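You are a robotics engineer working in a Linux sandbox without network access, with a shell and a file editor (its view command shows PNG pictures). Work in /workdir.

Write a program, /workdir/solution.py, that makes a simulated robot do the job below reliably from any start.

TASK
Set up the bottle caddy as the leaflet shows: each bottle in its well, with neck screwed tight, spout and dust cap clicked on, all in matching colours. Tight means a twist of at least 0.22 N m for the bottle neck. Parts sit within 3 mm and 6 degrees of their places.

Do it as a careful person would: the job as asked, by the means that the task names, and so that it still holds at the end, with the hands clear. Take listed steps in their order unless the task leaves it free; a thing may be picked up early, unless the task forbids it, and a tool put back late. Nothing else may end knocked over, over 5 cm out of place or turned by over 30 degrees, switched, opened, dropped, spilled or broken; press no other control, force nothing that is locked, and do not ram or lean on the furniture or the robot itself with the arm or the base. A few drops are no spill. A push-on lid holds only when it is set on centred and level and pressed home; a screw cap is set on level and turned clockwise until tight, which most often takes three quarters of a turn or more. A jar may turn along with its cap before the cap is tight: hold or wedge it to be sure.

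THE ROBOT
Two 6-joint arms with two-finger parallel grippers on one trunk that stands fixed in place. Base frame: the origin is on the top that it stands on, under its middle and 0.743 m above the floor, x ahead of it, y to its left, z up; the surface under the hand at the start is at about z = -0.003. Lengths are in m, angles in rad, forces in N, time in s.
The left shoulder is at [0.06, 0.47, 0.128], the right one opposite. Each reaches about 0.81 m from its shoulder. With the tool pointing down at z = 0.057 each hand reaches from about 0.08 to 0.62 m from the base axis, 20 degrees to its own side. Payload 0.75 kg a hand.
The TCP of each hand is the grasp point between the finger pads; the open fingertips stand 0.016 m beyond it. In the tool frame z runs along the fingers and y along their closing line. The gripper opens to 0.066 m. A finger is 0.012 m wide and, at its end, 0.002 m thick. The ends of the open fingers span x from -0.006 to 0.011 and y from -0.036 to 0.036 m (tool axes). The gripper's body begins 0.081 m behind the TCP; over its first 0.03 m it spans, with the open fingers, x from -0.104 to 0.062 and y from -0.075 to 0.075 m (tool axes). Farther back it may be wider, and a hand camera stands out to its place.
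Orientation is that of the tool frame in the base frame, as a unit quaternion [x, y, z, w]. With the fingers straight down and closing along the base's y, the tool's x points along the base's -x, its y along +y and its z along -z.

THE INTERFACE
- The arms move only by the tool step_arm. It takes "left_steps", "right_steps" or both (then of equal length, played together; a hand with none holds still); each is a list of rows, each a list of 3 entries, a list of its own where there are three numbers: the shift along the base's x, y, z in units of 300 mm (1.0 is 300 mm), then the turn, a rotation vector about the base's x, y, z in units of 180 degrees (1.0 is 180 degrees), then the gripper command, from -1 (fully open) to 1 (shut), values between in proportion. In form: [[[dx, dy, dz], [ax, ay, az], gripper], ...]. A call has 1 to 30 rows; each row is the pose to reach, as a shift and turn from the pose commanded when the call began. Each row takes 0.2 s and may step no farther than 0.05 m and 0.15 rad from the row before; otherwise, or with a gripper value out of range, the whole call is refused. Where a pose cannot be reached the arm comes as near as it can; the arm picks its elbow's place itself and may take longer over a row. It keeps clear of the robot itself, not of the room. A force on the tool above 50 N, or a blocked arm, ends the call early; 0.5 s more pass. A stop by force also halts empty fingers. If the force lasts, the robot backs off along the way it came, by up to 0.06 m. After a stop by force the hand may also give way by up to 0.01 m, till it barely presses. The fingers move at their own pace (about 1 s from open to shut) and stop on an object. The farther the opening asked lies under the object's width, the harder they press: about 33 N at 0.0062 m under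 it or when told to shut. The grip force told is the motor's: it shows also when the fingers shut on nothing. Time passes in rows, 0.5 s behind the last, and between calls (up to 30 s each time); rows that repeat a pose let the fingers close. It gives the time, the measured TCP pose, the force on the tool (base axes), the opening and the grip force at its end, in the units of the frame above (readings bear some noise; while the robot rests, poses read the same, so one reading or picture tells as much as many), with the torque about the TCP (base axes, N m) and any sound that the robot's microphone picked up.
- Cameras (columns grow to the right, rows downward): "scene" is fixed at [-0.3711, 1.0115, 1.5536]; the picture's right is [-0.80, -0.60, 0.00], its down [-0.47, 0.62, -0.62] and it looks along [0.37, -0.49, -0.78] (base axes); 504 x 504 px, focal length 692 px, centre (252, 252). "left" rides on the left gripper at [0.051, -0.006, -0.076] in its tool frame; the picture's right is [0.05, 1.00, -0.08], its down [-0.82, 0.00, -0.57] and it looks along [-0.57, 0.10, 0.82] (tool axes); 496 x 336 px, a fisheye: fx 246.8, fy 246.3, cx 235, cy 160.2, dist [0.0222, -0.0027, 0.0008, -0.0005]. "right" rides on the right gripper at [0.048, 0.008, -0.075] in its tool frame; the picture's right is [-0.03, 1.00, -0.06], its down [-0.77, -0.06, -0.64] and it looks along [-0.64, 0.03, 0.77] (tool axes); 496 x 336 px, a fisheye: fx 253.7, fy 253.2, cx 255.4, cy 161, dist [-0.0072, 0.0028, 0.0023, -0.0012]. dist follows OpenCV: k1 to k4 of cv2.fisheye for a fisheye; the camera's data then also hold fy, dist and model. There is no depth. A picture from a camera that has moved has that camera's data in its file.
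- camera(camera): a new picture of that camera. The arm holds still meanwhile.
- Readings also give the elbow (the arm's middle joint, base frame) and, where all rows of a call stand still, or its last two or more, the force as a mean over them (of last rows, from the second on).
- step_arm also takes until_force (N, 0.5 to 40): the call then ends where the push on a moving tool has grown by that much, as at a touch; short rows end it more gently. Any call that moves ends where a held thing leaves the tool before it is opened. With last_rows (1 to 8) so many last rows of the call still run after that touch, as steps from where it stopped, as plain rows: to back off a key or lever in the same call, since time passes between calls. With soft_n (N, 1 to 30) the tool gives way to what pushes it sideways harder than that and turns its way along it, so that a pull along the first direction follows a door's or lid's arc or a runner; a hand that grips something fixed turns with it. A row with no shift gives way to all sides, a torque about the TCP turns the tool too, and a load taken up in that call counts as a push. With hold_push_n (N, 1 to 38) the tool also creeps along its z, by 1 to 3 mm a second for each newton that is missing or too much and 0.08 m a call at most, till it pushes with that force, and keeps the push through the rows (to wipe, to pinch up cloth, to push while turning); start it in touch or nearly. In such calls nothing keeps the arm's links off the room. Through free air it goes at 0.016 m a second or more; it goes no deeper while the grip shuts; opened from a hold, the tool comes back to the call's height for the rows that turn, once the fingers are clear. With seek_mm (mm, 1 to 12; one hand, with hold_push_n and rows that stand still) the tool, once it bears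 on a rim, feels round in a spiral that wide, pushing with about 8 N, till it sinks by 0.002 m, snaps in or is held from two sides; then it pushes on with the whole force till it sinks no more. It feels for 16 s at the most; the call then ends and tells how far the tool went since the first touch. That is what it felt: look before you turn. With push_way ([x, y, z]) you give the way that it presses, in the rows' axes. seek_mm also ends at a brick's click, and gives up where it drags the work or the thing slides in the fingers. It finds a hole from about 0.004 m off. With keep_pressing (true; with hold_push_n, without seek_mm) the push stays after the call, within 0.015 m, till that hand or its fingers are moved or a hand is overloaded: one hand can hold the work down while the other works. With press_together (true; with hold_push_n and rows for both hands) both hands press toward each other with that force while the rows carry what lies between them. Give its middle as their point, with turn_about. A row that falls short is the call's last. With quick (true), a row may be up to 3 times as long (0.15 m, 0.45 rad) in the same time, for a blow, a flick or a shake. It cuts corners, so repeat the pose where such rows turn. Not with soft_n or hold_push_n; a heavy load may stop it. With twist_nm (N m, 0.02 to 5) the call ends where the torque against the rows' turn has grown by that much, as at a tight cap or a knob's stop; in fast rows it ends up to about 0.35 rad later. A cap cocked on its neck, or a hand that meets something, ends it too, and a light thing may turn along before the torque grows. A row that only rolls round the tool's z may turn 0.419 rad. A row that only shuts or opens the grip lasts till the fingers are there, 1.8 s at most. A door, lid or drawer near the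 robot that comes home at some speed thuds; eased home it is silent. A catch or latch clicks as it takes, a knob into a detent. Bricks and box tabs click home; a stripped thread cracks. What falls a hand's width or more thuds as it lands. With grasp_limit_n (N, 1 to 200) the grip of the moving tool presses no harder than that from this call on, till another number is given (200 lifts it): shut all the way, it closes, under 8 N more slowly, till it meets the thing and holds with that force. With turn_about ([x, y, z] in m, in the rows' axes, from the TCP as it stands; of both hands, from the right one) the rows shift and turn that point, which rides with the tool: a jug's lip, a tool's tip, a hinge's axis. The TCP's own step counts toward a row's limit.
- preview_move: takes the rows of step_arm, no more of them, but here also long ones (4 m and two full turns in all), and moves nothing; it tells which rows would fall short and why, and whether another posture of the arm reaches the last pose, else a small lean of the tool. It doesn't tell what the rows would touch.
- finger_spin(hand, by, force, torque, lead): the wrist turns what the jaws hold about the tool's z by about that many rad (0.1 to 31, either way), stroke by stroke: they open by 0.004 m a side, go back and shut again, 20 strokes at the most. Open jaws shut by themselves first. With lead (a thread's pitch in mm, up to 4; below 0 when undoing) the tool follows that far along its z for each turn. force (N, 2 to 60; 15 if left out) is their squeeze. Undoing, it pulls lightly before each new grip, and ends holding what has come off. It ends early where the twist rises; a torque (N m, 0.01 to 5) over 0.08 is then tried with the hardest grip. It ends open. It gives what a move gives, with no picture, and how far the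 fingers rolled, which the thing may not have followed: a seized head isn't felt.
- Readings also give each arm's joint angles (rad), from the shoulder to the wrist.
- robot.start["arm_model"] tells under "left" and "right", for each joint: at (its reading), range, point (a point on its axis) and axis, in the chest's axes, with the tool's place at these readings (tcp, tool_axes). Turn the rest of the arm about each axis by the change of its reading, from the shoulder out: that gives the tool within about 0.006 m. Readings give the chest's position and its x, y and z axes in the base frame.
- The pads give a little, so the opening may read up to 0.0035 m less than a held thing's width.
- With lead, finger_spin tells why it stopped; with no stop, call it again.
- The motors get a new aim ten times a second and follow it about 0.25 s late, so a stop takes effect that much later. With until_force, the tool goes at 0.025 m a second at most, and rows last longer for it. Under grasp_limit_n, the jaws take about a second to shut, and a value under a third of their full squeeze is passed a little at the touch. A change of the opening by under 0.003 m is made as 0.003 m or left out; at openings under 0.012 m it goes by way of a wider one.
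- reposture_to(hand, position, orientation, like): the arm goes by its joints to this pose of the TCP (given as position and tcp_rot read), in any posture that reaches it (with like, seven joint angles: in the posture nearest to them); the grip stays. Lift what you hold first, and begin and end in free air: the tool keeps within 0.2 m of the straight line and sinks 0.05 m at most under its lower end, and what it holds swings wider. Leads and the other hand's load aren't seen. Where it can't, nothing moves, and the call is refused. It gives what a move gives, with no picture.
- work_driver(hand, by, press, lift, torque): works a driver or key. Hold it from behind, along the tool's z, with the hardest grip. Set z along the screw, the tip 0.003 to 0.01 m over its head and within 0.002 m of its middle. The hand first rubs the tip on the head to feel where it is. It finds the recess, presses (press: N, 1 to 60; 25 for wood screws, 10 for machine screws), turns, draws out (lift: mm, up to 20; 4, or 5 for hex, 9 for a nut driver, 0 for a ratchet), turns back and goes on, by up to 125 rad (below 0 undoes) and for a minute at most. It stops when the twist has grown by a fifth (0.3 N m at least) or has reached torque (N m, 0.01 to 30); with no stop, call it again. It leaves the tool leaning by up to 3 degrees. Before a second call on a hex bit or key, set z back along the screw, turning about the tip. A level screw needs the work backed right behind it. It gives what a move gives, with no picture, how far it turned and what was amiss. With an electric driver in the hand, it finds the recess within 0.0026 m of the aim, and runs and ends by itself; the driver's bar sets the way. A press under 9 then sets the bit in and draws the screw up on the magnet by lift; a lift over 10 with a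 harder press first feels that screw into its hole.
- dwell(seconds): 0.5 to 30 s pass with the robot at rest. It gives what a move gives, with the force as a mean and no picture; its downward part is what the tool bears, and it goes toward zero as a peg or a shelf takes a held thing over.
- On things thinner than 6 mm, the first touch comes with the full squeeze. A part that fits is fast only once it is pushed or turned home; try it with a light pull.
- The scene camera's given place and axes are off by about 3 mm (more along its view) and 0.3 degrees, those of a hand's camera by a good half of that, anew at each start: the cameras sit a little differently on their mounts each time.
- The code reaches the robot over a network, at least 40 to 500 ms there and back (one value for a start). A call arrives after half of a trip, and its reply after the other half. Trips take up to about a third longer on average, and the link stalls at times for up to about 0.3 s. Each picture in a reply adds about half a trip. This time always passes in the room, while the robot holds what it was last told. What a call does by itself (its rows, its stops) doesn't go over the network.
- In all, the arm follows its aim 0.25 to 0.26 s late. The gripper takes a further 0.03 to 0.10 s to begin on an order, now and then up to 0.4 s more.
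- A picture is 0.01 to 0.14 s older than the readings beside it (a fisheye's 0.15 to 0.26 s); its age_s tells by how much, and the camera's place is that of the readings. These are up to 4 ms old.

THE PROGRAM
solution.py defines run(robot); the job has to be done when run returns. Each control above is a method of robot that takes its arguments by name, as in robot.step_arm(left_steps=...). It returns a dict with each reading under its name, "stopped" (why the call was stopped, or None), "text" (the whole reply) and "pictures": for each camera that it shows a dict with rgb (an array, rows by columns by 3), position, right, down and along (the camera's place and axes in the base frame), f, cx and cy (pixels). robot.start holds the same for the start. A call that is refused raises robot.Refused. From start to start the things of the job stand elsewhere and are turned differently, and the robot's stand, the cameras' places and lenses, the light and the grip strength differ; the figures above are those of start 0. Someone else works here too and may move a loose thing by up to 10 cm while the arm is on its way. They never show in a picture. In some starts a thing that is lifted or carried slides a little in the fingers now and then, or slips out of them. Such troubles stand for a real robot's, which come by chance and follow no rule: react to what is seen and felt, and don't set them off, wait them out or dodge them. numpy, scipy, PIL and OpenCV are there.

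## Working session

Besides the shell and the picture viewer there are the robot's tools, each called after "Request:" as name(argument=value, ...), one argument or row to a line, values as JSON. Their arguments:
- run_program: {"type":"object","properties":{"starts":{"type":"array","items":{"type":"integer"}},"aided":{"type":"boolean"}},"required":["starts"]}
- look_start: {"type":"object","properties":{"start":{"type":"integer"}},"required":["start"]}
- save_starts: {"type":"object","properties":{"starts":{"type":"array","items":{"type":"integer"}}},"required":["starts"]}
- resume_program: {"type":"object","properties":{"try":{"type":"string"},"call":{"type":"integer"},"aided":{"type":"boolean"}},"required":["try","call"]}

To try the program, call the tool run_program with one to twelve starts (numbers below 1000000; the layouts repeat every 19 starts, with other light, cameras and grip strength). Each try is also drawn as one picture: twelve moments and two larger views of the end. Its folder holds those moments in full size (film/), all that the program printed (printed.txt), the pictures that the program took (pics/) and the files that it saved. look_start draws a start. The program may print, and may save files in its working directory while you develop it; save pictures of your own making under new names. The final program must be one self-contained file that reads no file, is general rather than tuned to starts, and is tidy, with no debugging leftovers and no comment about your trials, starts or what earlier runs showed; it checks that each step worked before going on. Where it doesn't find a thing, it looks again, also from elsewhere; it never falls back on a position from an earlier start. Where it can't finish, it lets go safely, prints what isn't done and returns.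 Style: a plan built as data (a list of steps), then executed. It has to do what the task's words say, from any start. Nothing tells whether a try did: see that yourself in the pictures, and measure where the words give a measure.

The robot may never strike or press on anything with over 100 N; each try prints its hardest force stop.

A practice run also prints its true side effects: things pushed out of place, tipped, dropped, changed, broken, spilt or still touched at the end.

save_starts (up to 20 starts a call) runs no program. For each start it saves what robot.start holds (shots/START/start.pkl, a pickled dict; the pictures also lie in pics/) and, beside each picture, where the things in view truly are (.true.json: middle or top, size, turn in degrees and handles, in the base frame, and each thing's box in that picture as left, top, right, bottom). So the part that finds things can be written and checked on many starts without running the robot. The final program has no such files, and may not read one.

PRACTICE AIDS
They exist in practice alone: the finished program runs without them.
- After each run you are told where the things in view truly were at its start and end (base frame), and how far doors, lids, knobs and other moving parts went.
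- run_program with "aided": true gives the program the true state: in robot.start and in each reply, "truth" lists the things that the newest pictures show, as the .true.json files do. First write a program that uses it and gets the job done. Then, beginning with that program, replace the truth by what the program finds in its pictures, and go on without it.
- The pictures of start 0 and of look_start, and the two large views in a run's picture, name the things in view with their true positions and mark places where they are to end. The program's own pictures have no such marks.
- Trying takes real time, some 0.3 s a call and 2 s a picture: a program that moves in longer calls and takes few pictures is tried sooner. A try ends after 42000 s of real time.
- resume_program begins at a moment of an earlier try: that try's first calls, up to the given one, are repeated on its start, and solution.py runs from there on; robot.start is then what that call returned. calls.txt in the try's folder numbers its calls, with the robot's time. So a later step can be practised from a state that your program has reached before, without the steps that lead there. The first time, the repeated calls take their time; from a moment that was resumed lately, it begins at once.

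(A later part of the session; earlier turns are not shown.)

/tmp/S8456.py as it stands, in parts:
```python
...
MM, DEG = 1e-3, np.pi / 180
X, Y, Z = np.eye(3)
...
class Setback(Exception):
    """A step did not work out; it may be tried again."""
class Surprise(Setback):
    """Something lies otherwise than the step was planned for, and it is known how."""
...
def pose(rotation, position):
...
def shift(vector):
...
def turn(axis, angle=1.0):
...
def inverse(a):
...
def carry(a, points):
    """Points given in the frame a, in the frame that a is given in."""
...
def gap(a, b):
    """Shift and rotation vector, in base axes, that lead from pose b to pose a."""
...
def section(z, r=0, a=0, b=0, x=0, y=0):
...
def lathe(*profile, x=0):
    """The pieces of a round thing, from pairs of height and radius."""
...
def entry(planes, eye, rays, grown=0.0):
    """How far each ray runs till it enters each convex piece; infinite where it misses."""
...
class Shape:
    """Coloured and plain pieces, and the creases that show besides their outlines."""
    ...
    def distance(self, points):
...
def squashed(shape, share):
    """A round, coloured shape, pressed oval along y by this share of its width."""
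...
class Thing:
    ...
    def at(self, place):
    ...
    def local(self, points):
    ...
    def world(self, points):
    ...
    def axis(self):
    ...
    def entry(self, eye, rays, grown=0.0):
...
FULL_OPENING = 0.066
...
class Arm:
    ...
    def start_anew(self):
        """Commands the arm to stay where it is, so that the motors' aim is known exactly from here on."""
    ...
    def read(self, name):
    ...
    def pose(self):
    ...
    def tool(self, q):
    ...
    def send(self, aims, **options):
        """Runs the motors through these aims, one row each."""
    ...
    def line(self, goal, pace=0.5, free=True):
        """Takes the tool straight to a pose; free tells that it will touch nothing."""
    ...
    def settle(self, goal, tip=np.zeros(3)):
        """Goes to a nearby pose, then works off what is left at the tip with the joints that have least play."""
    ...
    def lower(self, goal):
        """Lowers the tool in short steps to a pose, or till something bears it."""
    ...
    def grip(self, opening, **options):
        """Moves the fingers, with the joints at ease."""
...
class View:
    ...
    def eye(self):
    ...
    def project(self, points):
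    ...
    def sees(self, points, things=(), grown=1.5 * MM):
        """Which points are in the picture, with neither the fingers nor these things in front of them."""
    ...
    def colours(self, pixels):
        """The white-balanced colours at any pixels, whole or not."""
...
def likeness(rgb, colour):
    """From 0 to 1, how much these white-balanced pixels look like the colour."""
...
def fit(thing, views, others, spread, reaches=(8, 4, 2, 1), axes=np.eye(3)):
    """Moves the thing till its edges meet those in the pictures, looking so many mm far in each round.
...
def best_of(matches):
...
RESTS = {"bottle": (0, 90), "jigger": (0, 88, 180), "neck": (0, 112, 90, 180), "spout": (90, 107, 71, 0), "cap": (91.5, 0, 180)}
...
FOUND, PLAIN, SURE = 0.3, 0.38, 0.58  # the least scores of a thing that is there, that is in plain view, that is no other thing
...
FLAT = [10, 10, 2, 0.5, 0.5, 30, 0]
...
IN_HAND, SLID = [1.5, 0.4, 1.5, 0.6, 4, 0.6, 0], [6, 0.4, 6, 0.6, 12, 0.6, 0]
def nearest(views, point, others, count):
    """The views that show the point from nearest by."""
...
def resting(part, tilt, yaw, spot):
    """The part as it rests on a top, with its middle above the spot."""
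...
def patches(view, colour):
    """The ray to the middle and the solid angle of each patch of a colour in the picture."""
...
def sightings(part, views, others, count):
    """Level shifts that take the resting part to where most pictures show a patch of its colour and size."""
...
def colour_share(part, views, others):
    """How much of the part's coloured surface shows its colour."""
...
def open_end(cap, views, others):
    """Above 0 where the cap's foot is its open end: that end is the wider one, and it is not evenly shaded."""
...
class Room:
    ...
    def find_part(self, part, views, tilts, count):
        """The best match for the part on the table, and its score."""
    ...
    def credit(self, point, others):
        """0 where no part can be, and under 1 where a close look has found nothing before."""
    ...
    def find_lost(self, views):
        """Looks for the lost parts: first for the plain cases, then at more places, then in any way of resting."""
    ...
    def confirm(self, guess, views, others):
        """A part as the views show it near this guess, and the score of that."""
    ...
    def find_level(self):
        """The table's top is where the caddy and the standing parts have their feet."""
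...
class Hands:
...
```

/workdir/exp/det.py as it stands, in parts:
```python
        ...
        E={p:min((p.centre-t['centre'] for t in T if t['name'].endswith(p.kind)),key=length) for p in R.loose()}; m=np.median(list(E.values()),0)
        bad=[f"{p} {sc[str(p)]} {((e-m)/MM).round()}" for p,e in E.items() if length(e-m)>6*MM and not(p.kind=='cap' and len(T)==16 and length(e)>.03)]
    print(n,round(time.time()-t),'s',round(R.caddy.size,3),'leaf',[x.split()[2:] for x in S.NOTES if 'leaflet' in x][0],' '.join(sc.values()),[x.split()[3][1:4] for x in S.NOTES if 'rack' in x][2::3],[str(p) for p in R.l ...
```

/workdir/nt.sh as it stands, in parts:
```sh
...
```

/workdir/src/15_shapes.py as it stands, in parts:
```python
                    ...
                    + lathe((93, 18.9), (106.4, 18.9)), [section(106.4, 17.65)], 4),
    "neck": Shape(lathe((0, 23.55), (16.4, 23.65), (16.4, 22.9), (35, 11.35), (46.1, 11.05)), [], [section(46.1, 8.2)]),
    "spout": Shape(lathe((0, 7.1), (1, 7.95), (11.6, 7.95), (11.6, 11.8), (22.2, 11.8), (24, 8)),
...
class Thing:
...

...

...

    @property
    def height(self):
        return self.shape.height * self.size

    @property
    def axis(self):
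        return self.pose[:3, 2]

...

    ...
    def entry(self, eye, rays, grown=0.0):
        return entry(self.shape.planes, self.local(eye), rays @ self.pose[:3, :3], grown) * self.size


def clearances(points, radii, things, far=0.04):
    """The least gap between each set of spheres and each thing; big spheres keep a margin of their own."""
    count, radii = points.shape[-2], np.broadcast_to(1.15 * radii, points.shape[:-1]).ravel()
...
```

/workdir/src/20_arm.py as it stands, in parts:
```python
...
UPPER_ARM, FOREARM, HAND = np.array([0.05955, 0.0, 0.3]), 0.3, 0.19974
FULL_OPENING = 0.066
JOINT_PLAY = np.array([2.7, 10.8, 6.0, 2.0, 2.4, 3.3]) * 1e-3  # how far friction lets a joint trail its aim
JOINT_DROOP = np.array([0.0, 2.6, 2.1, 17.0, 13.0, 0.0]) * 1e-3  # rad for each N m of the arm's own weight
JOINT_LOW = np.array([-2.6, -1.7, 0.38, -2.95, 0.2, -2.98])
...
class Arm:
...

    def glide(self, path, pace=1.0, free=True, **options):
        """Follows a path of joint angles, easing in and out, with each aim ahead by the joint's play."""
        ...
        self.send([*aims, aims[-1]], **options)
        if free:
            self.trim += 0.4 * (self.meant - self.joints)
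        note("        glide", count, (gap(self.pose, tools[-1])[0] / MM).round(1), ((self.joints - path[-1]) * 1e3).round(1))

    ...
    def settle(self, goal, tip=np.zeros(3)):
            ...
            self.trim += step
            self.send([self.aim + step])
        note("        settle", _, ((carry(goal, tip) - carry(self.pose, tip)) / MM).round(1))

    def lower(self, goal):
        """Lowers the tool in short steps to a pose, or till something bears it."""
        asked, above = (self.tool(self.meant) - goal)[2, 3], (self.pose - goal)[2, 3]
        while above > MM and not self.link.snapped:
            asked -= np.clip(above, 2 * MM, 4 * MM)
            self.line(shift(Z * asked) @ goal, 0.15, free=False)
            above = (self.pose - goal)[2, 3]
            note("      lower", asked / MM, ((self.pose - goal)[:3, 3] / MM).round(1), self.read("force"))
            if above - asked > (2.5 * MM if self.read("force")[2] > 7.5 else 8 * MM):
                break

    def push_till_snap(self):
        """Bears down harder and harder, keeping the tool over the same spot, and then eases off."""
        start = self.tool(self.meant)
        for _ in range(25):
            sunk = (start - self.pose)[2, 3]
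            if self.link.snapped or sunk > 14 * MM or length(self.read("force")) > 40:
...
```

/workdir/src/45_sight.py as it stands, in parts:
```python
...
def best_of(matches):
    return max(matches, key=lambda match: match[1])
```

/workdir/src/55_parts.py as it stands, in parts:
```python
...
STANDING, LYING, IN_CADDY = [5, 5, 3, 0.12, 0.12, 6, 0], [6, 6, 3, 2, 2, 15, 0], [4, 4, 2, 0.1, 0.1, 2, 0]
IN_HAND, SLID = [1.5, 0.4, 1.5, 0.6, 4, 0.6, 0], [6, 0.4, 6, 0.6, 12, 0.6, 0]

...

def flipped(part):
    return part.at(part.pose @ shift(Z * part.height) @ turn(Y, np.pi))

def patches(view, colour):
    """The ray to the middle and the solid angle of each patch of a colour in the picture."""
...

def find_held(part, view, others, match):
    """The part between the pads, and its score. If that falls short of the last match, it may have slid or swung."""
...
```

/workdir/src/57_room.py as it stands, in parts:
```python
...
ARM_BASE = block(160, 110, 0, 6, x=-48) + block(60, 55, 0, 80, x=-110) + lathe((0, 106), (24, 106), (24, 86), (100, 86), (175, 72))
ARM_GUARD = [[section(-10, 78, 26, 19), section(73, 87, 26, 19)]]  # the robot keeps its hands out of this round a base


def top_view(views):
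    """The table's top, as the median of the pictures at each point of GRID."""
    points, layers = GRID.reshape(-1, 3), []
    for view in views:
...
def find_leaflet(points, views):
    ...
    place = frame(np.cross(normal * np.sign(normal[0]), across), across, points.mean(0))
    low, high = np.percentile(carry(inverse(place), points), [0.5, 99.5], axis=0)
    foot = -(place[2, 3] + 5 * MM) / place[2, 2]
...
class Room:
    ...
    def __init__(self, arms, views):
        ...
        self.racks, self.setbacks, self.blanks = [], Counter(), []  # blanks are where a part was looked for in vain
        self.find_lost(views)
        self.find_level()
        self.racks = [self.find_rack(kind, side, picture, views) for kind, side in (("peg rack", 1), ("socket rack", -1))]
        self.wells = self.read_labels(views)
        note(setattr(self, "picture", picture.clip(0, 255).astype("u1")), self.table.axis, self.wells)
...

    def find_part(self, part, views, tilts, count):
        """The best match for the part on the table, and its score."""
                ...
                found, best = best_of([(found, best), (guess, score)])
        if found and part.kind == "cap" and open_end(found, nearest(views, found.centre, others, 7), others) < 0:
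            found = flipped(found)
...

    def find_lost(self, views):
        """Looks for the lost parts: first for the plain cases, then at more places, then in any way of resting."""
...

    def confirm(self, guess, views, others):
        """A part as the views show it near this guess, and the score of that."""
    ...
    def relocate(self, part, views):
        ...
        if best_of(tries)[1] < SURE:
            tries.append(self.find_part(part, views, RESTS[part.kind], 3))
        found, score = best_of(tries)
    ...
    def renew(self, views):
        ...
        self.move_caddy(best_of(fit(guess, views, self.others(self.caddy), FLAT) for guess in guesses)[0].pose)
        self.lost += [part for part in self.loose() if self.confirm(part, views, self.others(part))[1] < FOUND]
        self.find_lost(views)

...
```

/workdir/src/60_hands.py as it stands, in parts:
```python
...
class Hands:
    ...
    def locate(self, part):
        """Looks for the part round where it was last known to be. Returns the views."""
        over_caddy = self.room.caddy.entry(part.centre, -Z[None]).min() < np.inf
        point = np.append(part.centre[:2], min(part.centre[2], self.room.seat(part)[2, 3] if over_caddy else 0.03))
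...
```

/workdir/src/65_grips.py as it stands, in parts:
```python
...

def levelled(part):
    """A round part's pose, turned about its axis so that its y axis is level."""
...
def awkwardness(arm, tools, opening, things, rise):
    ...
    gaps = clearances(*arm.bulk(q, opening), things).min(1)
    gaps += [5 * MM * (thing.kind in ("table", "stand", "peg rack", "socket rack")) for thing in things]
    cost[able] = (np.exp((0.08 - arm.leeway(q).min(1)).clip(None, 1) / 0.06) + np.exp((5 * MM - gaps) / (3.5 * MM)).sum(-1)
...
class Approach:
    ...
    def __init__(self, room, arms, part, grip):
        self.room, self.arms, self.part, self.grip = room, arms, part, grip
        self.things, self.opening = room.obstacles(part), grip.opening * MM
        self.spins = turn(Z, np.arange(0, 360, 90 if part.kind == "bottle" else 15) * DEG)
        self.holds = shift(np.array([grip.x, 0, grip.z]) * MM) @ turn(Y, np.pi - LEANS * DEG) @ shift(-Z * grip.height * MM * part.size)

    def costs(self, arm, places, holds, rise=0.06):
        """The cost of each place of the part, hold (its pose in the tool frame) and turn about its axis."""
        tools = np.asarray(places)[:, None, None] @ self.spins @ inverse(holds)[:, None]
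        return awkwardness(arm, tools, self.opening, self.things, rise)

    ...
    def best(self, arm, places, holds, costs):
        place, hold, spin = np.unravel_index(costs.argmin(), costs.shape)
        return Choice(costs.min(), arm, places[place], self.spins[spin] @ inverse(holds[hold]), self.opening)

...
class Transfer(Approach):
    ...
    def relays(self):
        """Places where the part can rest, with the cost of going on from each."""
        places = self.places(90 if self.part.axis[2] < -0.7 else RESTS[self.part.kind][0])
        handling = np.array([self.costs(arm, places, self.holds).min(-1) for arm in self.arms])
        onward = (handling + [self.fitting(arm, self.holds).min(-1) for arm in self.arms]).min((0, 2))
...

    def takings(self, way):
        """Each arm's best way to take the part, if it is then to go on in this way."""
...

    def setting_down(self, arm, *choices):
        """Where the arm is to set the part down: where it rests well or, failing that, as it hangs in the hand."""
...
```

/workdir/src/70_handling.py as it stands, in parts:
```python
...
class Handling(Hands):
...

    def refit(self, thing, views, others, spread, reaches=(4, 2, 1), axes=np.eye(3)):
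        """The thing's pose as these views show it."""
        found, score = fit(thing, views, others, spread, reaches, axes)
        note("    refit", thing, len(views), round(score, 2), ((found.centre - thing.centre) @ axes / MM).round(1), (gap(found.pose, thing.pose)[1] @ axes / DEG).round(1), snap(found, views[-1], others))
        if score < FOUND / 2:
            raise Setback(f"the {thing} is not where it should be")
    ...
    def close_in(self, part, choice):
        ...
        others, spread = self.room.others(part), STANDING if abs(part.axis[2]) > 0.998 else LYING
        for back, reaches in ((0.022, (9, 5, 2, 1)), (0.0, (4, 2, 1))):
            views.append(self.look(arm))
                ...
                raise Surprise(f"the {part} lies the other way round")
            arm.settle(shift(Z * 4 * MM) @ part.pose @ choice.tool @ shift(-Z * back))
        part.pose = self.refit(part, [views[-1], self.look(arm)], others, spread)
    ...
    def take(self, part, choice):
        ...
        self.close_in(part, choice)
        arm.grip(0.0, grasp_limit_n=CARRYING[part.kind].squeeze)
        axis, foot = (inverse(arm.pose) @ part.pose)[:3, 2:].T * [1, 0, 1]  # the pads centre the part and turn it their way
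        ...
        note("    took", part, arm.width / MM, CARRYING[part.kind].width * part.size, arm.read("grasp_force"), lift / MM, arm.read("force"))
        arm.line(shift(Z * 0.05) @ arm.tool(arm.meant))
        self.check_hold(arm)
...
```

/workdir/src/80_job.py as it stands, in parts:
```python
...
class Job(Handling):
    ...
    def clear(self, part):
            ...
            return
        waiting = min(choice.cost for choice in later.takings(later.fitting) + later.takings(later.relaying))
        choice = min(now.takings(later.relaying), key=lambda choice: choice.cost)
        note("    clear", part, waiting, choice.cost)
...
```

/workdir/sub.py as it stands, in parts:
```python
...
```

```bash
cd /workdir && cp -r src /tmp/src029 && cat > /tmp/e.py <<'EOF'
from sub import *
sub('57',"low, high = np.percentile(carry(inverse(place), points), [0.5, 99.5], axis=0)","low, high = np.percentile(carry(inverse(place), points[points[:, 2] > CLUTTER.height]), [0.5, 99.5], axis=0)")
sub('57','''        self.find_lost(views)
        self.find_level()
        self.racks = [self.find_rack(kind, side, picture, views) for kind, side in (("peg rack", 1), ("socket rack", -1))]
''','''        self.find_lost(views, SEARCHES[:1])
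        self.find_level()
        self.racks = [self.find_rack(kind, side, picture, views) for kind, side in (("peg rack", 1), ("socket rack", -1))]
        self.find_lost(views, SEARCHES[1:])
''')
cut('57','    def find_part(','        if found and part.kind == "cap"','''    def find_part(self, part, views, search):
        """The best match for the part, and its score."""
        found, best, others = None, 0.0, self.others(part)
        for tilt, lift in itertools.product(RESTS[part.kind][:search.rests], search.lifts):
            base = resting(part, tilt, 0, self.on_table(0.3 * X) + Z * lift)
            lying = 0 < tilt < 180
            yaws = np.arange(0, 360, 45) if lying else np.arange(0, 90, 30 if part.kind == "bottle" else 90)
            for move in sightings(base, views, others, search.count):
                middle = move + base.world(Z * part.shape.pieces[part.shape.coloured][..., 2].mean())
                if best > SURE or lift and not any(self.lies_over(thing, middle) for thing in [self.caddy, *self.racks]):
                    continue
                close, spread = nearest(views, middle, others, 7), [15, 15, 8, 4, 4, 40, 0] if lying else FLAT
                places = shift(self.on_table(middle) + Z * lift) @ turn(Z, yaws * DEG) @ shift(move - middle * [1, 1, 0] - Z * base.bottom)
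                rough = [fit(part.at(place @ base.pose), close[:4], others, spread, (3 + part.reach / MM / 6, 5, 3)) for place in places]
                guess, score = best_of(fit(guess, close, others, spread, (5, 3, 1)) for guess in leading(rough, 3))
                score *= colour_share(guess, close, others) * self.credit(guess.centre, others)
                note("      ", part, lift, guess.centre, len(close), score)
                found, best = best_of([(found, best), (guess, score)])
''')
cut('57','    def find_lost(','    def confirm(','''    def find_lost(self, views, searches):
        for search in searches:
            for part in list(self.lost):
                found, score = self.find_part(part, views, search)
                note("found", part, score, found and found.centre, found and found.axis)
                if score > search.least:
                    part.pose = found.pose
                    self.lost.remove(part)

''')
sub('57',"self.find_part(part, views, RESTS[part.kind], 3)","self.find_part(part, views, SEARCHES[-1]._replace(count=3))")
sub('57',"""< FOUND]
        self.find_lost(views)""","""< FOUND]
        self.find_lost(views, SEARCHES)""")
sub('57','''  # the robot keeps its hands out of this round a base
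''','''  # the robot keeps its hands out of this round a base

# Ever wider searches for a part: the score it needs, at how many places, in how many ways of resting, and how high over the table.
Search = namedtuple("Search", "least count rests lifts")
SEARCHES = [Search(SURE, 3, 1, [0]), Search(0.45, 9, 1, [0, 0.015]), Search(FOUND, 6, None, [0, 0.015])]
''')
sub('57',"any(self.lies_over(thing, middle) for","any(thing.lies_under(middle) for")
sub('15','''        return entry(self.shape.planes, self.local(eye), rays @ self.pose[:3, :3], grown) * self.size
''','''        return entry(self.shape.planes, self.local(eye), rays @ self.pose[:3, :3], grown) * self.size

    def lies_under(self, point):
        return self.entry(point, -Z[None]).min() < np.inf
''')
sub('60',"self.room.caddy.entry(part.centre, -Z[None]).min() < np.inf","self.room.caddy.lies_under(part.centre)")
sub('45','''    return max(matches, key=lambda match: match[1])
''','''    return max(matches, key=lambda match: match[1])


def leading(matches, count):
    return [thing for thing, _ in sorted(matches, key=lambda match: -match[1])[:count]]
''')
sub('15','''Shape(lathe((0, 23.55), (16.4, 23.65), (16.4, 22.9), (35, 11.35), (46.1, 11.05)), [], [section(46.1, 8.2)]),''',
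'''Shape(lathe((0, 23.6), (16.2, 23.65), (16.2, 22.75), (23, 18.5), (30, 13.3), (36, 11.8), (46.5, 11.2)), [],
                  [section(46.5, 8.35), section(16.2, 22.95)]),''')
EOF
PYTHONPATH=. python3 /tmp/e.py && cat > det.sh <<'EOF'
(./py exp/det.py 029_start20 029_start21 029_start22 029_start24 007_start{0,1,2,3,4} > /tmp/o1 2>&1 &  ./py exp/det.py 029_start26 029_start27 029_start29 029_start30 007_start{5,6,7,8,9} > /tmp/o2 2>&1; wait); cat /tmp/o1 /tmp/o2
EOF
sed -i 's/length(e-m)>6\*MM/length(e-m)>11*MM/' exp/det.py; bash det.sh
```

```text
20 44 s 0.933 leaf ['26', '12', '392.5'] .67 .75 .52 .66 .80 .78 .72 .85 .78 .83 .61 .89 .65 .91 .80 .84 .71 ['.58', '.54'] [] ['orange bottle .75 [-13.   3.   1.]']
21 26 s 1.027 leaf ['18', '17', '445.9'] .82 .79 .78 .67 .82 .86 .81 .86 .88 .83 .83 .75 .61 .74 .78 .91 .82 ['.52', '.54'] [] []
22 23 s 1.037 leaf ['15', '12', '392.3'] .62 .78 .79 .66 .83 .82 .80 .81 .74 .83 .77 .78 .76 .85 .91 .92 .75 ['.44', '.46'] [] []
24 29 s 0.952 leaf ['15', '25', '424.2'] .75 .74 .76 .74 .86 .83 .77 .73 .70 .83 .62 .78 .74 .92 .92 .64 .82 ['.66', '.61'] [] []
0 30 s 1.015 leaf ['15', '15', '429.7'] .77 .83 .57 .75 .75 .79 .76 .79 .72 .78 .82 .76 .71 .91 .82 .57 .66 ['.71', '.58'] [] []
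1 32 s 0.933 leaf ['23', '14', '394.9'] .67 .66 .71 .77 .75 .83 .74 .90 .84 .88 .55 .91 .71 .92 .85 .94 .64 ['.62', '.65'] [] []
2 24 s 1.03 leaf ['11', '17', '448.2'] .78 .68 .72 .63 .70 .72 .63 .76 .75 .73 .63 .70 .58 .72 .77 .84 .82 ['.48', '.35'] [] []
3 24 s 1.038 leaf ['15', '10', '393.1'] .75 .88 .73 .63 .79 .86 .86 .82 .77 .90 .85 .83 .75 .88 .91 .88 .87 ['.56', '.63'] [] []
4 25 s 1.083 leaf ['14', '12', '397.5'] .85 .70 .87 .77 .62 .82 .82 .85 .79 .89 .76 .82 .70 .93 .90 .93 .82 ['.50', '.46'] [] []
26 27 s 1.082 leaf ['16', '12', '421.2'] .71 .80 .64 .77 .90 .84 .90 .82 .77 .85 .86 .86 .84 .91 .84 .91 .79 ['.60', '.43'] [] []
27 32 s 0.967 leaf ['19', '17', '441.2'] .83 .57 .82 .69 .83 .85 .89 .87 .81 .87 .81 .90 .84 .84 .89 .91 .86 ['.49', '.55'] [] []
29 31 s 1.068 leaf ['16', '15', '446.8'] .32 .80 .78 .68 .78 .83 .81 .89 .81 .87 .84 .90 .79 .94 .95 .95 .41 ['.69', '.58'] [] ['yellow cap .41 [11.  1. -1.]']
30 29 s 0.972 leaf ['16', '16', '410.4'] .74 .79 .67 .79 .86 .84 .86 .89 .73 .85 .74 .76 .78 .94 .95 .85 .79 ['.41', '.43'] [] []
5 30 s 0.955 leaf ['17', '18', '425.9'] .82 .78 .81 .71 .87 .85 .84 .64 .81 .85 .66 .81 .79 .93 .90 .94 .84 ['.61', '.61'] [] []
6 30 s 0.959 leaf ['26', '14', '445.8'] .71 .64 .75 .65 .77 .77 .86 .83 .78 .76 .79 .86 .47 .86 .75 .73 .82 ['.50', '.65'] [] []
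7 24 s 1.083 leaf ['13', '14', '421.4'] .74 .76 .70 .70 .83 .89 .81 .87 .79 .79 .81 .83 .78 .90 .82 .97 .76 ['.80', '.39'] [] []
8 28 s 0.967 leaf ['15', '16', '441.9'] .60 .59 .67 .62 .90 .81 .83 .89 .79 .87 .79 .87 .80 .88 .89 .87 .86 ['.38', '.48'] [] []
9 60 s 1.028 leaf ['18', '17', '427.3'] .68 .47 .74 .62 .67 .62 .78 .78 .54 .87 .51 .79 .38 .81 .68 .84 .60 ['.52', '.57'] [] []
```

```bash
cd /workdir && cat > exp/shw.py <<'EOF'
from dv import *
ims=[]
for a in sys.argv[1:]:
    n,c,k=a.split(','); arms,V,R=pickle.load(open(f'/tmp/r{n}.pkl','rb')); p=R.parts[k,c]; o=R.others(p)
    vs=nearest(V,p.centre,o,7); ims+=[zoom(v,p,o,170) for v in vs]+[np.zeros((170,170,3),'u1')]*(7-len(vs))
save('a',grid(ims,7))
EOF
./py exp/shw.py 20,orange,bottle 29,green,bottle 29,yellow,cap 6,yellow,spout 9,yellow,spout; grep "orange bottle" /tmp/det20.txt; grep "green bottle\|yellow cap" /tmp/det29.txt
```

```text
[0]        orange bottle 0 [0.3059 0.2447 0.0486] 7 0.1262
[0]        orange bottle 0 [0.1778 0.0295 0.0474] 7 0.04977
[0]        orange bottle 0 [ 0.1776 -0.4293  0.0444] 7 0.1701
[0] found orange bottle 0.1701 [ 0.1776 -0.4293  0.0444] [-0.0057  0.0057  1.    ]
[0]        orange bottle 0 [0.3062 0.2449 0.0493] 7 0.1286
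[0]        orange bottle 0 [0.1773 0.0304 0.0493] 7 0.05067
[0]        orange bottle 0 [ 0.1778 -0.4293  0.0443] 7 0.1738
[0]        orange bottle 0 [ 0.2951 -0.1171  0.0532] 7 0.04413
[0]        orange bottle 0 [0.3129 0.1378 0.0476] 7 0.06964
[0]        orange bottle 0 [0.286  0.0398 0.0486] 7 0.07628
[0]        orange bottle 0 [ 0.3115 -0.0603  0.0462] 7 0.06026
[0]        orange bottle 0 [ 0.3306 -0.2969  0.0477] 7 0.05645
[0]        orange bottle 0 [0.277  0.3403 0.0474] 7 0.06784
[0]        orange bottle 0.015 [ 0.2879 -0.1293  0.0604] 7 0.03873
[0]        orange bottle 0.015 [0.3134 0.1451 0.0602] 7 0.04458
[0]        orange bottle 0.015 [0.2736 0.0392 0.0611] 7 0.08747
[0]        orange bottle 0.015 [ 0.3056 -0.0457  0.0584] 7 0.05992
[0]        orange bottle 0.015 [0.305  0.0828 0.0652] 7 0.05303
[0]        orange bottle 0.015 [ 0.3155 -0.2747  0.0582] 7 0.04877
[0] found orange bottle 0.1738 [ 0.1778 -0.4293  0.0443] [-0.0053  0.0058  1.    ]
[0]        orange bottle 0 [0.3062 0.2449 0.0493] 7 0.1286
[0]        orange bottle 0 [0.173  0.0326 0.0468] 0 0
[0]        orange bottle 0 [ 0.1788 -0.4285  0.046 ] 0 0
[0]        orange bottle 0 [ 0.2951 -0.1171  0.0532] 7 0.04413
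[0]        orange bottle 0 [0.3129 0.1378 0.0476] 7 0.06964
[0]        orange bottle 0 [0.286  0.0398 0.0486] 7 0.07628
[0]        orange bottle 0.015 [ 0.2879 -0.1293  0.0604] 7 0.03873
[0]        orange bottle 0.015 [0.3134 0.1451 0.0602] 7 0.04458
[0]        orange bottle 0.015 [0.2736 0.0392 0.0611] 7 0.08747
[0]        orange bottle 0 [0.2986 0.2483 0.0255] 7 0.7599
[0] found orange bottle 0.7599 [0.2986 0.2483 0.0255] [-0.9687  0.2227  0.1099]
[0]        green bottle 0 [ 0.2831 -0.4595  0.0496] 7 0.09732
[0]        green bottle 0 [0.1569 0.3535 0.0522] 4 0.3809
[0] found green bottle 0.3809 [0.1569 0.3535 0.0522] [ 0.0008 -0.009   1.    ]
[0]        yellow cap 0 [0.3689 0.5296 0.0024] 7 0.4103
[0] found yellow cap 0.4103 [0.3689 0.5296 0.0024] [-0.7302 -0.6831 -0.0166]
[0]        green bottle 0 [ 0.281  -0.4503  0.0516] 0 0
[0]        green bottle 0 [0.1578 0.3533 0.0525] 4 0.3245
[0] found green bottle 0.3245 [0.1578 0.3533 0.0525] [-0.0048 -0.0107  0.9999]
[0]        yellow cap 0 [0.3689 0.5296 0.0023] 7 0.411
[0] found yellow cap 0.411 [0.3689 0.5296 0.0023] [-0.7302 -0.683  -0.0173]
[0]        green bottle 0 [ 0.281  -0.4503  0.0516] 0 0
[0]        green bottle 0 [0.1578 0.3533 0.0525] 4 0.3245
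[0]        green bottle 0 [0.1631 0.3733 0.02  ] 4 0.08471
[0] found green bottle 0.3245 [0.1578 0.3533 0.0525] [-0.0048 -0.0107  0.9999]
[0]        yellow cap 0 [0.3689 0.5296 0.0023] 7 0.411
[0]        yellow cap 0 [0.4126 0.0919 0.0156] 7 0
[0]        yellow cap 0 [0.357  0.511  0.0122] 7 0.04833
[0]        yellow cap 0 [0.3681 0.5019 0.0136] 7 0.02251
[0]        yellow cap 0 [0.3706 0.5297 0.0173] 7 0.07901
[0]        yellow cap 0 [0.4142 0.0856 0.012 ] 7 0
[0]        yellow cap 0.015 [ 0.2788 -0.0684  0.0263] 7 0.1038
[0]        yellow cap 0 [0.3607 0.5209 0.0148] 7 0.1632
[0] found yellow cap 0.411 [0.3689 0.5296 0.0023] [-0.7302 -0.683  -0.0173]
```

View /workdir/v/a.png

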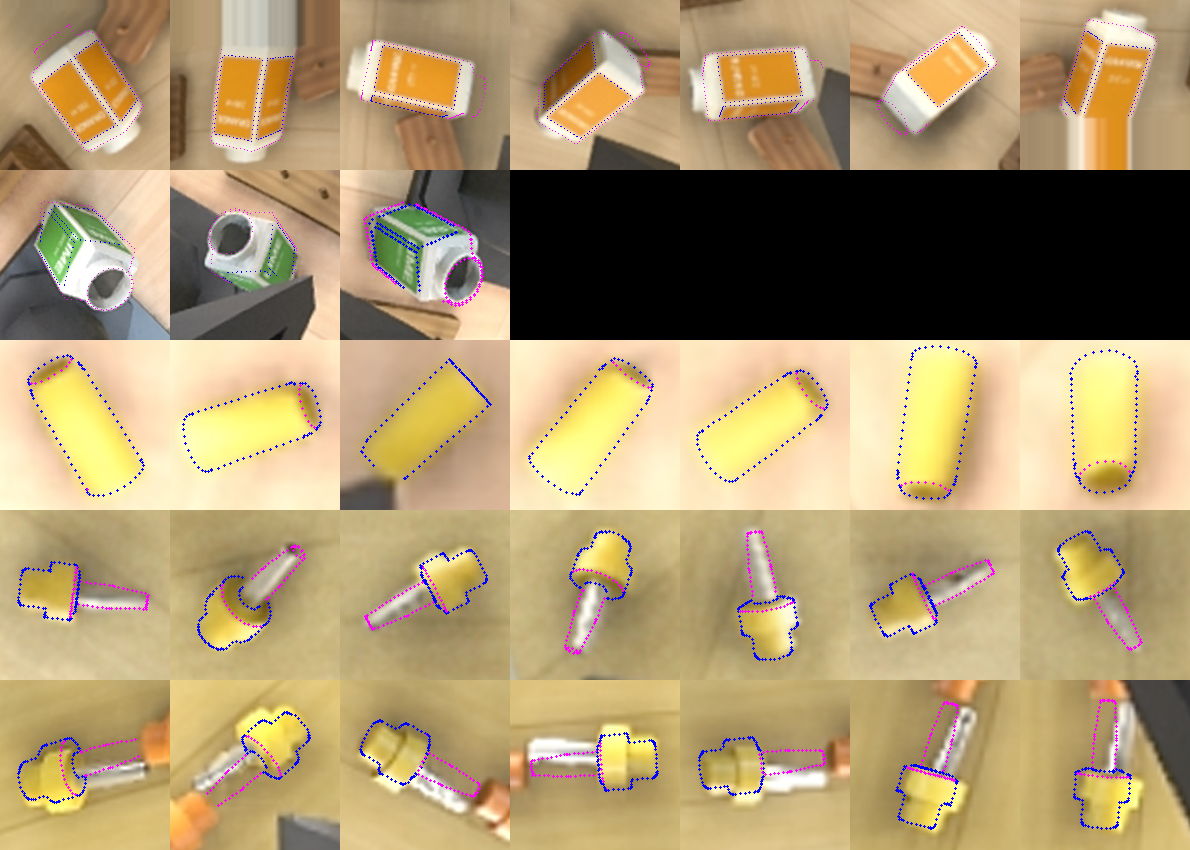

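```bash
cd /workdir && cat > /tmp/e.py <<'EOF'
from sub import *
cut('55','def flipped(','def patches(','''def coloured_middle(part):
    heights = part.shape.pieces[part.shape.coloured][..., 2]
    return Z * (heights.min() + heights.max()) / 2


def flipped(part):
    """The part end for end, with its coloured pieces where they were."""
    return part.at(part.pose @ shift(2 * coloured_middle(part) * part.size) @ turn(Y, np.pi))


''')
sub('57',"base.world(Z * part.shape.pieces[part.shape.coloured][..., 2].mean())","base.world(coloured_middle(part))")
sub('57','''                guess, score = best_of(fit(guess, close, others, spread, (5, 3, 1)) for guess in leading(rough, 3))
''','''                fine = [fit(guess, close, others, spread, (5, 3, 1)) for guess in leading(rough, 3)]
                guess, score = best_of(fine + [fit(flipped(guess), close, others, spread, (5, 3, 1)) for guess in leading(fine, lying)])
''')
EOF
PYTHONPATH=. python3 /tmp/e.py; ./py exp/det.py 029_start20; for r in runs/02[4-9]_*; do awk -v r=$r '/STEP/{s=$3" "$4" "$5} /released/{n++; if (($4>3.5||$4<-3.5)) print r,$1,s,$3,$4} END{print r,n}' $r/notes.txt; done
```

```text
20 43 s 0.933 leaf ['26', '12', '392.5'] .67 .76 .54 .66 .77 .78 .72 .85 .78 .83 .61 .89 .73 .91 .85 .84 .73 ['.58', '.52'] [] ['orange bottle .76 [-13.   3.   0.]']
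runs/024_start0 
runs/024_start10 
runs/024_start4 
runs/025_start0 
runs/025_start1 
runs/025_start4 
runs/026_start4 
runs/027_start1 
runs/028_start0 [692] tighten yellow neck 0.2148 6.483
runs/028_start0 [844] insert orange spout 0.3545 4.116
runs/028_start0 25
runs/028_start4 23
runs/028_start6 [1575] insert red cap 0.3119 -6.864
runs/028_start6 24
runs/028_start9 [710] insert orange neck 0.1261 4.72
runs/028_start9 24
runs/029_start20 [733] tighten yellow neck 0.4961 -4.788
runs/029_start20 25
runs/029_start21 25
runs/029_start22 20
runs/029_start24 24
runs/029_start26 23
runs/029_start27 [97] clear green cap 0.8786 5.935
runs/029_start27 [1247] insert red cap 0.7896 -6.72
runs/029_start27 25
runs/029_start29 [1901] insert copper jigger 0.5761 3.969
runs/029_start29 26
runs/029_start30 [988] insert orange spout 0.7292 -5.447
runs/029_start30 28
```

```bash
cd /workdir && cat > /tmp/t.py <<'EOF'
from dv import *
arms,V,R=pickle.load(open('/tmp/r20.pkl','rb')); p=R.parts['bottle','orange']; o=R.others(p); vs=nearest(V,p.centre,o,7); ims=[]
for g in (p,flipped(p)):
    f,s=fit(g,vs,o,[15,15,8,4,4,40,0],(5,3,1)); print(s,f.centre,f.axis); ims+=[zoom(v,f,o,170) for v in vs]
print([t for t in truths(V) if 'bottle' in t['name'] and 'neck' not in t['name']], [ (str(q),q.centre) for q in R.loose() if q.kind=='bottle'])
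save('a',grid(ims,7))
EOF
./py /tmp/t.py
```

```text
0.8162969183888682 [0.2986 0.2484 0.0256] [-0.9686  0.223   0.1099]
0.7927933944780411 [0.3138 0.2448 0.0239] [ 0.9662 -0.223  -0.1297]
[{'name': 'lime bottle', 'centre': [0.463, 0.365, 0.047], 'size': [0.045, 0.045, 0.099], 'yaw': -28.0, 'tilt': 0, 'foot_top_z': [-0.003, 0.096]}, {'name': 'orange bottle', 'centre': [0.317, 0.243, 0.026], 'size': [0.045, 0.045, 0.099], 'yaw': -71.0, 'tilt': 96, 'foot_top_z': [-0.005, 0.057]}, {'name': 'hibiscus bottle', 'centre': [0.46, 0.147, 0.047], 'size': [0.045, 0.045, 0.099], 'yaw': -166.0, 'tilt': 0, 'foot_top_z': [-0.003, 0.096]}, {'name': 'agave bottle', 'centre': [0.409, 0.063, 0.047], 'size': [0.045, 0.045, 0.099], 'yaw': 81.0, 'tilt': 0, 'foot_top_z': [-0.003, 0.096]}] [('green bottle', array([0.4585, 0.3681, 0.0458])), ('orange bottle', array([0.2986, 0.2483, 0.0255])), ('red bottle', array([0.4554, 0.1493, 0.0471])), ('yellow bottle', array([0.4039, 0.0655, 0.047 ]))]
```

View /workdir/v/a.png

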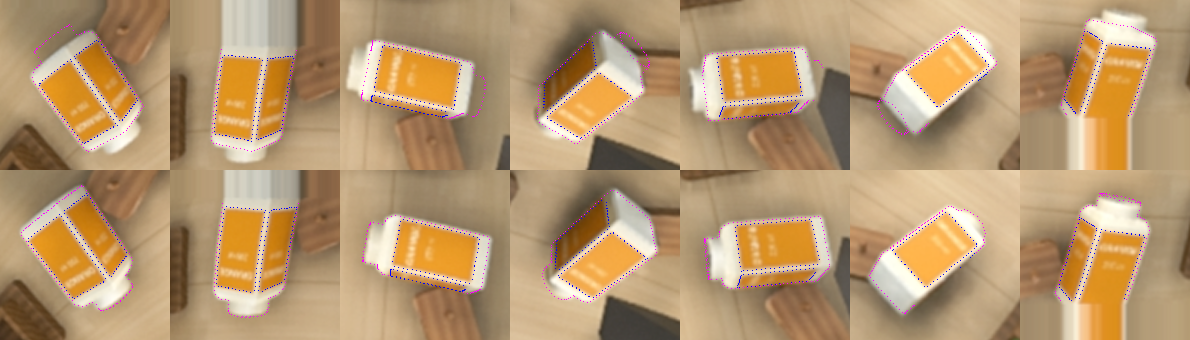

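```bash
cd /workdir && cat > /tmp/e.py <<'EOF'
from sub import *
sub('57','''                fine = [fit(guess, close, others, spread, (5, 3, 1)) for guess in leading(rough, 3)]
                guess, score = best_of(fine + [fit(flipped(guess), close, others, spread, (5, 3, 1)) for guess in leading(fine, lying)])
''','''                guess, score = best_of(fit(guess, close, others, spread, (5, 4, 3, 1)) for guess in leading(rough, 3))
''')
sub('57','''        if found and part.kind == "cap" and open_end(found, nearest(views, found.centre, others, 7), others) < 0:''',
'''        if found and wrong_way_round(found, nearest(views, found.centre, others, 7), others):''')
cut('55','def find_held(',None,'''def wrong_way_round(part, views, others):
    """Whether a part that looks much alike end for end is taken for its reverse. A lying bottle shows its white mouth."""
    if part.kind == "bottle" and abs(part.axis[2]) < 0.7:
        ends = np.array([guess.world(0.95 * Z * part.shape.height) for guess in (part, flipped(part))])
        return sum(likeness(view.colours(view.project(ends)), "white") @ [1, -1] for view in views if view.sees(ends, others).all()) < 0
    return part.kind == "cap" and open_end(part, views, others) < 0


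def find_held(part, view, others, match):
    """The part between the pads, and its score. If that falls short of the last match, it may have slid down or even swung."""
    held, axes, pivot = part.at(part.pose), view.tool[:3, :3], view.tool @ shift(np.array([3, 0, 10]) * MM)
    if part.kind == "cap":
        held.shape = squashed(part.shape, np.clip(1 - view.width / (CARRYING["cap"].width * MM * part.size), 0, 0.4))

    def search(guesses, spread):
        rough = [fit(held.at(guess), [view], others, spread, (6, 3, 1), axes) for guess in guesses.reshape(-1, 4, 4)]
        fine = [fit(guess, [view], others, spread, (3, 2, 1, 0.6), axes) for guess in leading(rough, 4)]
        return best_of((thing, share * (thing.shape.distance(thing.local(pivot[None, :3, 3]))[0] < 0)) for thing, share in fine)

    found, score = fit(held, [view], others, IN_HAND, (4, 2, 1, 0.6), axes)
    if score < max(0.85 * match, SURE):
        slid = search(shift(np.outer([0.08, 0.16, 0.24, 0.32, 0.4], -Z * part.reach)) @ part.pose, SLID)
        note("    slid?", score, slid[1], match)
        found, score = slid if slid[1] > max(score + 0.15, 0.8 * match) else (found, score)
    if score < 0.55 * match:
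        swings = pivot @ turn(Y, np.arange(-4, 5) * 6 * MM / part.reach) @ inverse(pivot) @ part.pose
        swung = search(shift(np.outer([-0.2, 0, 0.2], Z * part.reach))[:, None] @ swings, SWUNG)
        note("    swung?", score, swung[1], match)
        found, score = swung if swung[1] > max(score + 0.2, 0.7 * match) else (found, score)
    return found, score
''')
sub('55',"IN_HAND, SLID = [1.5, 0.4, 1.5, 0.6, 4, 0.6, 0], [6, 0.4, 6, 0.6, 12, 0.6, 0]","IN_HAND, SLID, SWUNG = [1.5, 0.4, 1.5, 0.6, 4, 0.6, 0], [3, 0.4, 3, 0.6, 2, 0.6, 0], [6, 0.4, 6, 0.6, 12, 0.6, 0]")

# contact guard
sub('20','''FULL_OPENING = 0.066
''','''FULL_OPENING = 0.066
TOUCH = 11.0  # N: an upward force that the joints' friction does not explain
''')
sub('20','''    @property
    def twist(self):''','''    @property
    def support(self):
        return self.read("force")[2]

    @property
    def twist(self):''')
sub('20','''        if free:
            self.trim += 0.4''','''        if free:
            self.check_free()
            self.trim += 0.4''')
sub('20','''    def glide(self''','''    def check_free(self):
        if self.support > TOUCH + 2:
            self.start_anew()
            raise Setback(f"the {self.side} hand has met something")

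    def glide(self''')
sub('20','''            self.send([self.aim + step])
''','''            self.send([self.aim + step])
            self.check_free()
''')
cut('20','    def lower(','    def push_till','''    def lower(self, goal):
        """Lowers the tool in short steps to a pose, or till it rests lightly on something."""
        asked, above = (self.tool(self.meant) - goal)[2, 3], (self.pose - goal)[2, 3]
        while above > MM and not self.link.snapped and self.support < TOUCH:
            asked -= np.clip(above, 2 * MM, 4 * MM)
            self.line(shift(Z * asked) @ goal, 0.15, free=False)
            above = (self.pose - goal)[2, 3]
            note("      lower", asked / MM, ((self.pose - goal)[:3, 3] / MM).round(1), self.read("force"))
            if above - asked > (2.5 * MM if self.support > 0.7 * TOUCH else 8 * MM):
                break
        for eased in asked + np.array([0.7, 2, 4]) * MM:
            if self.support > TOUCH:
                self.line(shift(Z * eased) @ goal, 0.15, free=False)
                note("      eased", eased / MM, ((self.pose - goal)[:3, 3] / MM).round(1), self.read("force"))

''')

# grips
sub('65','''    gaps += [5 * MM * (thing.kind in ("table", "stand", "peg rack", "socket rack")) for thing in things]''','''    gaps += [5 * MM * (thing.kind in ("table", "stand")) for thing in things]''')
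sub('65','''        self.things, self.opening = room.obstacles(part), grip.opening * MM
''','''        self.things = room.obstacles(part)
''')
sub('65','''    def costs(self, arm, places''','''    def opening(self, hold):
        return min(FULL_OPENING, self.part.height + 14 * MM) if endwise(hold) else self.grip.opening * MM

    def costs(self, arm, places''')
sub('65',"awkwardness(arm, tools, self.opening, self.things, rise)","awkwardness(arm, tools, self.opening(holds[0]), self.things, rise)")
sub('65',"inverse(holds[hold]), self.opening)","inverse(holds[hold]), self.opening(holds[hold]))")
sub('65','''def levelled(part):''','''def endwise(hold):
    """Whether the fingers meet the part at its two ends."""
    return abs(hold[1, 2]) > 0.7


def levelled(part):''')
cut('65','''        places = self.places(90 if''','''        handling =''','''        rests = [tilt for tilt in RESTS[self.part.kind] if tilt < 180]
        present = min(rests, key=lambda tilt: abs(np.cos(tilt * DEG) - self.part.axis[2]))
        places = [place for tilt in sorted({rests[0], present}) for place in self.places(tilt)]
''')
cut('65','    def takings(','    def setting_down','''    def takings(self, way, holds):
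        """Each arm's best hold to take the part in, if it is then to go on in this way."""
        here = [levelled(self.part)]
        return [self.best(arm, here, holds, self.costs(arm, here, holds) + way(arm, holds).min((0, 2))[:, None]) for arm in self.arms]

    def taking(self):
        choices = self.takings(self.fitting, self.holds)
        if min(choice.cost for choice in choices) > 1.6 * RELAY_COST:
            choices += self.takings(self.relaying, self.holds)
        if min(choice.cost for choice in choices) > 3 * RELAY_COST and self.part.height < FULL_OPENING - 6 * MM:
            ends = shift((np.outer([0, 3.5, 7], X) + Z * self.grip.z) * MM) @ turn(X, [[np.pi / 2], [-np.pi / 2]])
            choices += self.takings(self.relaying, ends.reshape(-1, 4, 4) @ shift(-Z * self.part.height / 2))
        return self.cheapest(choices)

''')
sub('80',"later.takings(later.fitting) + later.takings(later.relaying))","later.takings(later.fitting, now.holds) + later.takings(later.relaying, now.holds))")
sub('80',"now.takings(later.relaying)","now.takings(later.relaying, now.holds)")

# handling
sub('70','''    def refit(self, thing, views, others, spread, reaches=(4, 2, 1), axes=np.eye(3)):
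        """The thing's pose as these views show it."""
        found, score = fit(thing, views, others, spread, reaches, axes)
        note("    refit", thing, len(views), round(score, 2), ((found.centre - thing.centre) @ axes / MM).round(1), (gap(found.pose, thing.pose)[1] @ axes / DEG).round(1), snap(found, views[-1], others))
        if score < FOUND / 2:''','''    def refit(self, thing, views, others, spread, reaches=(4, 2, 1), least=FOUND / 2):
        """The thing's pose as these views show it."""
        found, score = fit(thing, views, others, spread, reaches)
        note("    refit", thing, len(views), round(score, 2), ((found.centre - thing.centre) / MM).round(1), (gap(found.pose, thing.pose)[1] / DEG).round(1), snap(found, views[-1], others))
        if score < least:''')
cut('70','''        for back, reaches in ((0.022''','''            arm.settle(shift(Z * 4 * MM) @ part.pose @ choice.tool @ shift(-Z * back))''','''        loose = part not in self.room.fitted
        least = FOUND / 2 + loose * (PLAIN - FOUND / 2) / (1 + self.room.setbacks[part])
        for back, reaches in ((0.022, (9, 5, 2, 1)), (0.0, (4, 2, 1))):
            views.append(self.look(arm))
            part.pose = self.refit(part, views, others, spread, reaches, FOUND / 2 if back else least)
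            if loose and not back and wrong_way_round(part, views, others):
                part.pose = flipped(part).pose
                raise Surprise(f"the {part} lies the other way round")
''')
cut('70','''        arm.grip(0.0, grasp_limit_n=CARRYING''','''        arm.line(shift(Z * 0.05)''','''        grip, hold = CARRYING[part.kind], inverse(choice.tool)
        widest = (part.height if endwise(hold) else grip.width * MM * part.size) + 3.5 * MM
        arm.grip(0.0, grasp_limit_n=grip.squeeze)
        if arm.width > widest:
            arm.grip(0.0)
        note("    took", part, arm.width / MM, widest / MM - 3.5, arm.read("grasp_force"), lift / MM, arm.read("force"))
        if not 0.45 * grip.width * MM < arm.width < widest:
            self.let_go(arm, choice.opening, part)
            raise Setback(f"the fingers did not close rightly on the {part}")
        move, spin = gap(inverse(arm.pose) @ part.pose @ choice.tool, np.eye(4))
        arm.hold = shift(move * [1, 0, 1]) @ turn(Y, spin[1]) @ hold  # the pads centre the part and turn it their way
        arm.load, arm.match = part, SURE
''')
EOF
PYTHONPATH=. python3 /tmp/e.py; grep -n "refit(" src/*.py | cut -c1-200; sh nt.sh 029_start30 980 1040 "glide\|settle"
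```

```text
src/70_handling.py:17:    def refit(self, thing, views, others, spread, reaches=(4, 2, 1), least=FOUND / 2):
src/70_handling.py:37:            part.pose = self.refit(part, views, others, spread, reaches, FOUND / 2 if back else least)
src/70_handling.py:42:        part.pose = self.refit(part, [views[-1], self.look(arm)], others, spread)
src/70_handling.py:106:        part.pose = self.refit(part, [self.look(arm)], self.room.others(part), LYING, (6, 3, 1))
src/70_handling.py:126:            base.pose = self.refit(base, [self.check_hold(arm, base)], others, IN_CADDY, reaches)
src/80_job.py:42:        seat = self.refit(base, views, others, IN_CADDY, (6, 3, 1)) @ inverse(base.pose) @ self.room.seat(part)
src/80_job.py:84:            part.pose = self.refit(part, [self.look(arm)], self.room.others(part), STANDING)
[982] hold orange spout 0.71 [-0.2 -0.1 0.5] [-0.1 1. 0.3] #216
[984] lower 6 [0.6 -0.8 5.1] [-0.4 1. 3.6]
[985] lower 2 [0.5 0.1 3.3] [1.1 0.4 9.9]
[986] lower -1.285 [0.5 0.4 2.8] [-1.8 -1.3 21.9]
[988] released 0.7292 -5.447
[991] refit orange spout 1 0.79 [-0.1 -0.2 1.1] [-2.3 0. 0.6] #217
[991] choice orange spout [3.3, 8.1] left 45
[997] refit orange spout 1 0.89 [-0.4 0.3 -0.9] [2.9 -0. -0.2] #218
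[997] open end False
[1000] refit orange spout 2 0.92 [-0.1 0.3 0.2] [0.5 -0. 0.1] #219
[1000] open end False
[1002] refit orange spout 2 0.89 [0.1 0.5 0.3] [0.2 -0. -0.1] #220
[1003] lower -0.29 [-0. -0.3 0.5] [-1.7 10.6 1.4]
[1004] took orange spout 22.5 22.95 13.0 0.3975 [-1.8 12.1 0.5]
[1006] hold orange spout 0.77 [-0.5 -0. 0.] [0.1 -0.2 0.1] #221
[1011] slid? 0.5021 0.5058 0.7674
[1011] hold orange spout 0.5 [0.1 -0.1 -0.1] [-0.1 -0.1 -0.1] #222
[1011] refit orange bottle 1 0.64 [-2.6 0.9 0.] [0. 0. 0.] #223
[1016] slid? 0.562 0.5475 0.6907
[1016] hold orange spout 0.56 [0. 0. 0.1] [-0.1 -0. -0.1] #224
[1016] refit orange bottle 1 0.83 [0.4 -0.1 0.4] [-0. -0. 0.] #225
[1021] slid? 0.562 0.5669 0.6216
[1021] hold orange spout 0.56 [-0.1 -0. 0.1] [0. -0.1 0.] #226
[1021] refit orange bottle 1 0.85 [-0.3 0.1 0.2] [0. 0. 0.2] #227
[1025] lower 13.27 [-0.8 0.1 12.8] [-0.1 1.5 0.4]
[1026] lower 9.269 [-1. -0.4 9.9] [0.6 -1.6 3.2]
[1027] lower 5.269 [-1. -0.1 5.6] [0.2 -1.7 3.5]
[1028] lower 1.269 [-0.4 -0.6 3.5] [0.1 -1.2 5.]
[1029] lower -2.28 [0.5 -1.5 3.1] [0.2 -0.9 8.2]
[1030] hold orange spout 0.61 [0.1 -0. -0.] [0.1 0.1 0.1] #228
[1031] in -1.6 [0.7 -1.4 1.6] 0.4837 ([('bottle', [321, 52, 67], 0), ('neck', [321, 51, 130], 0), ('spout', [322, 51, 169], 1)], array([316.4, 53. , 170.6]))
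[1033] released 0.5159 0.6647
[1035] refit orange bottle 1 0.86 [-2. 0.6 -0.4] [0. -0. 0.2] #229
[1036] seated 0.65 [0.1 -0.8 -0.6] 0.7213 #230 ([('bottle', [321, 52, 67], 0), ('neck', [321, 52, 130], 0), ('spout', [321, 52, 169], 0)], array([316.4, 53. , 170.6]))
[1036] caddy 0.6 [-0. 0.4 0.] -9.836
[1036] STEP click orange spout checkpoint 1036
[1036] choice orange spout [0.2, 3.7] left 0
```

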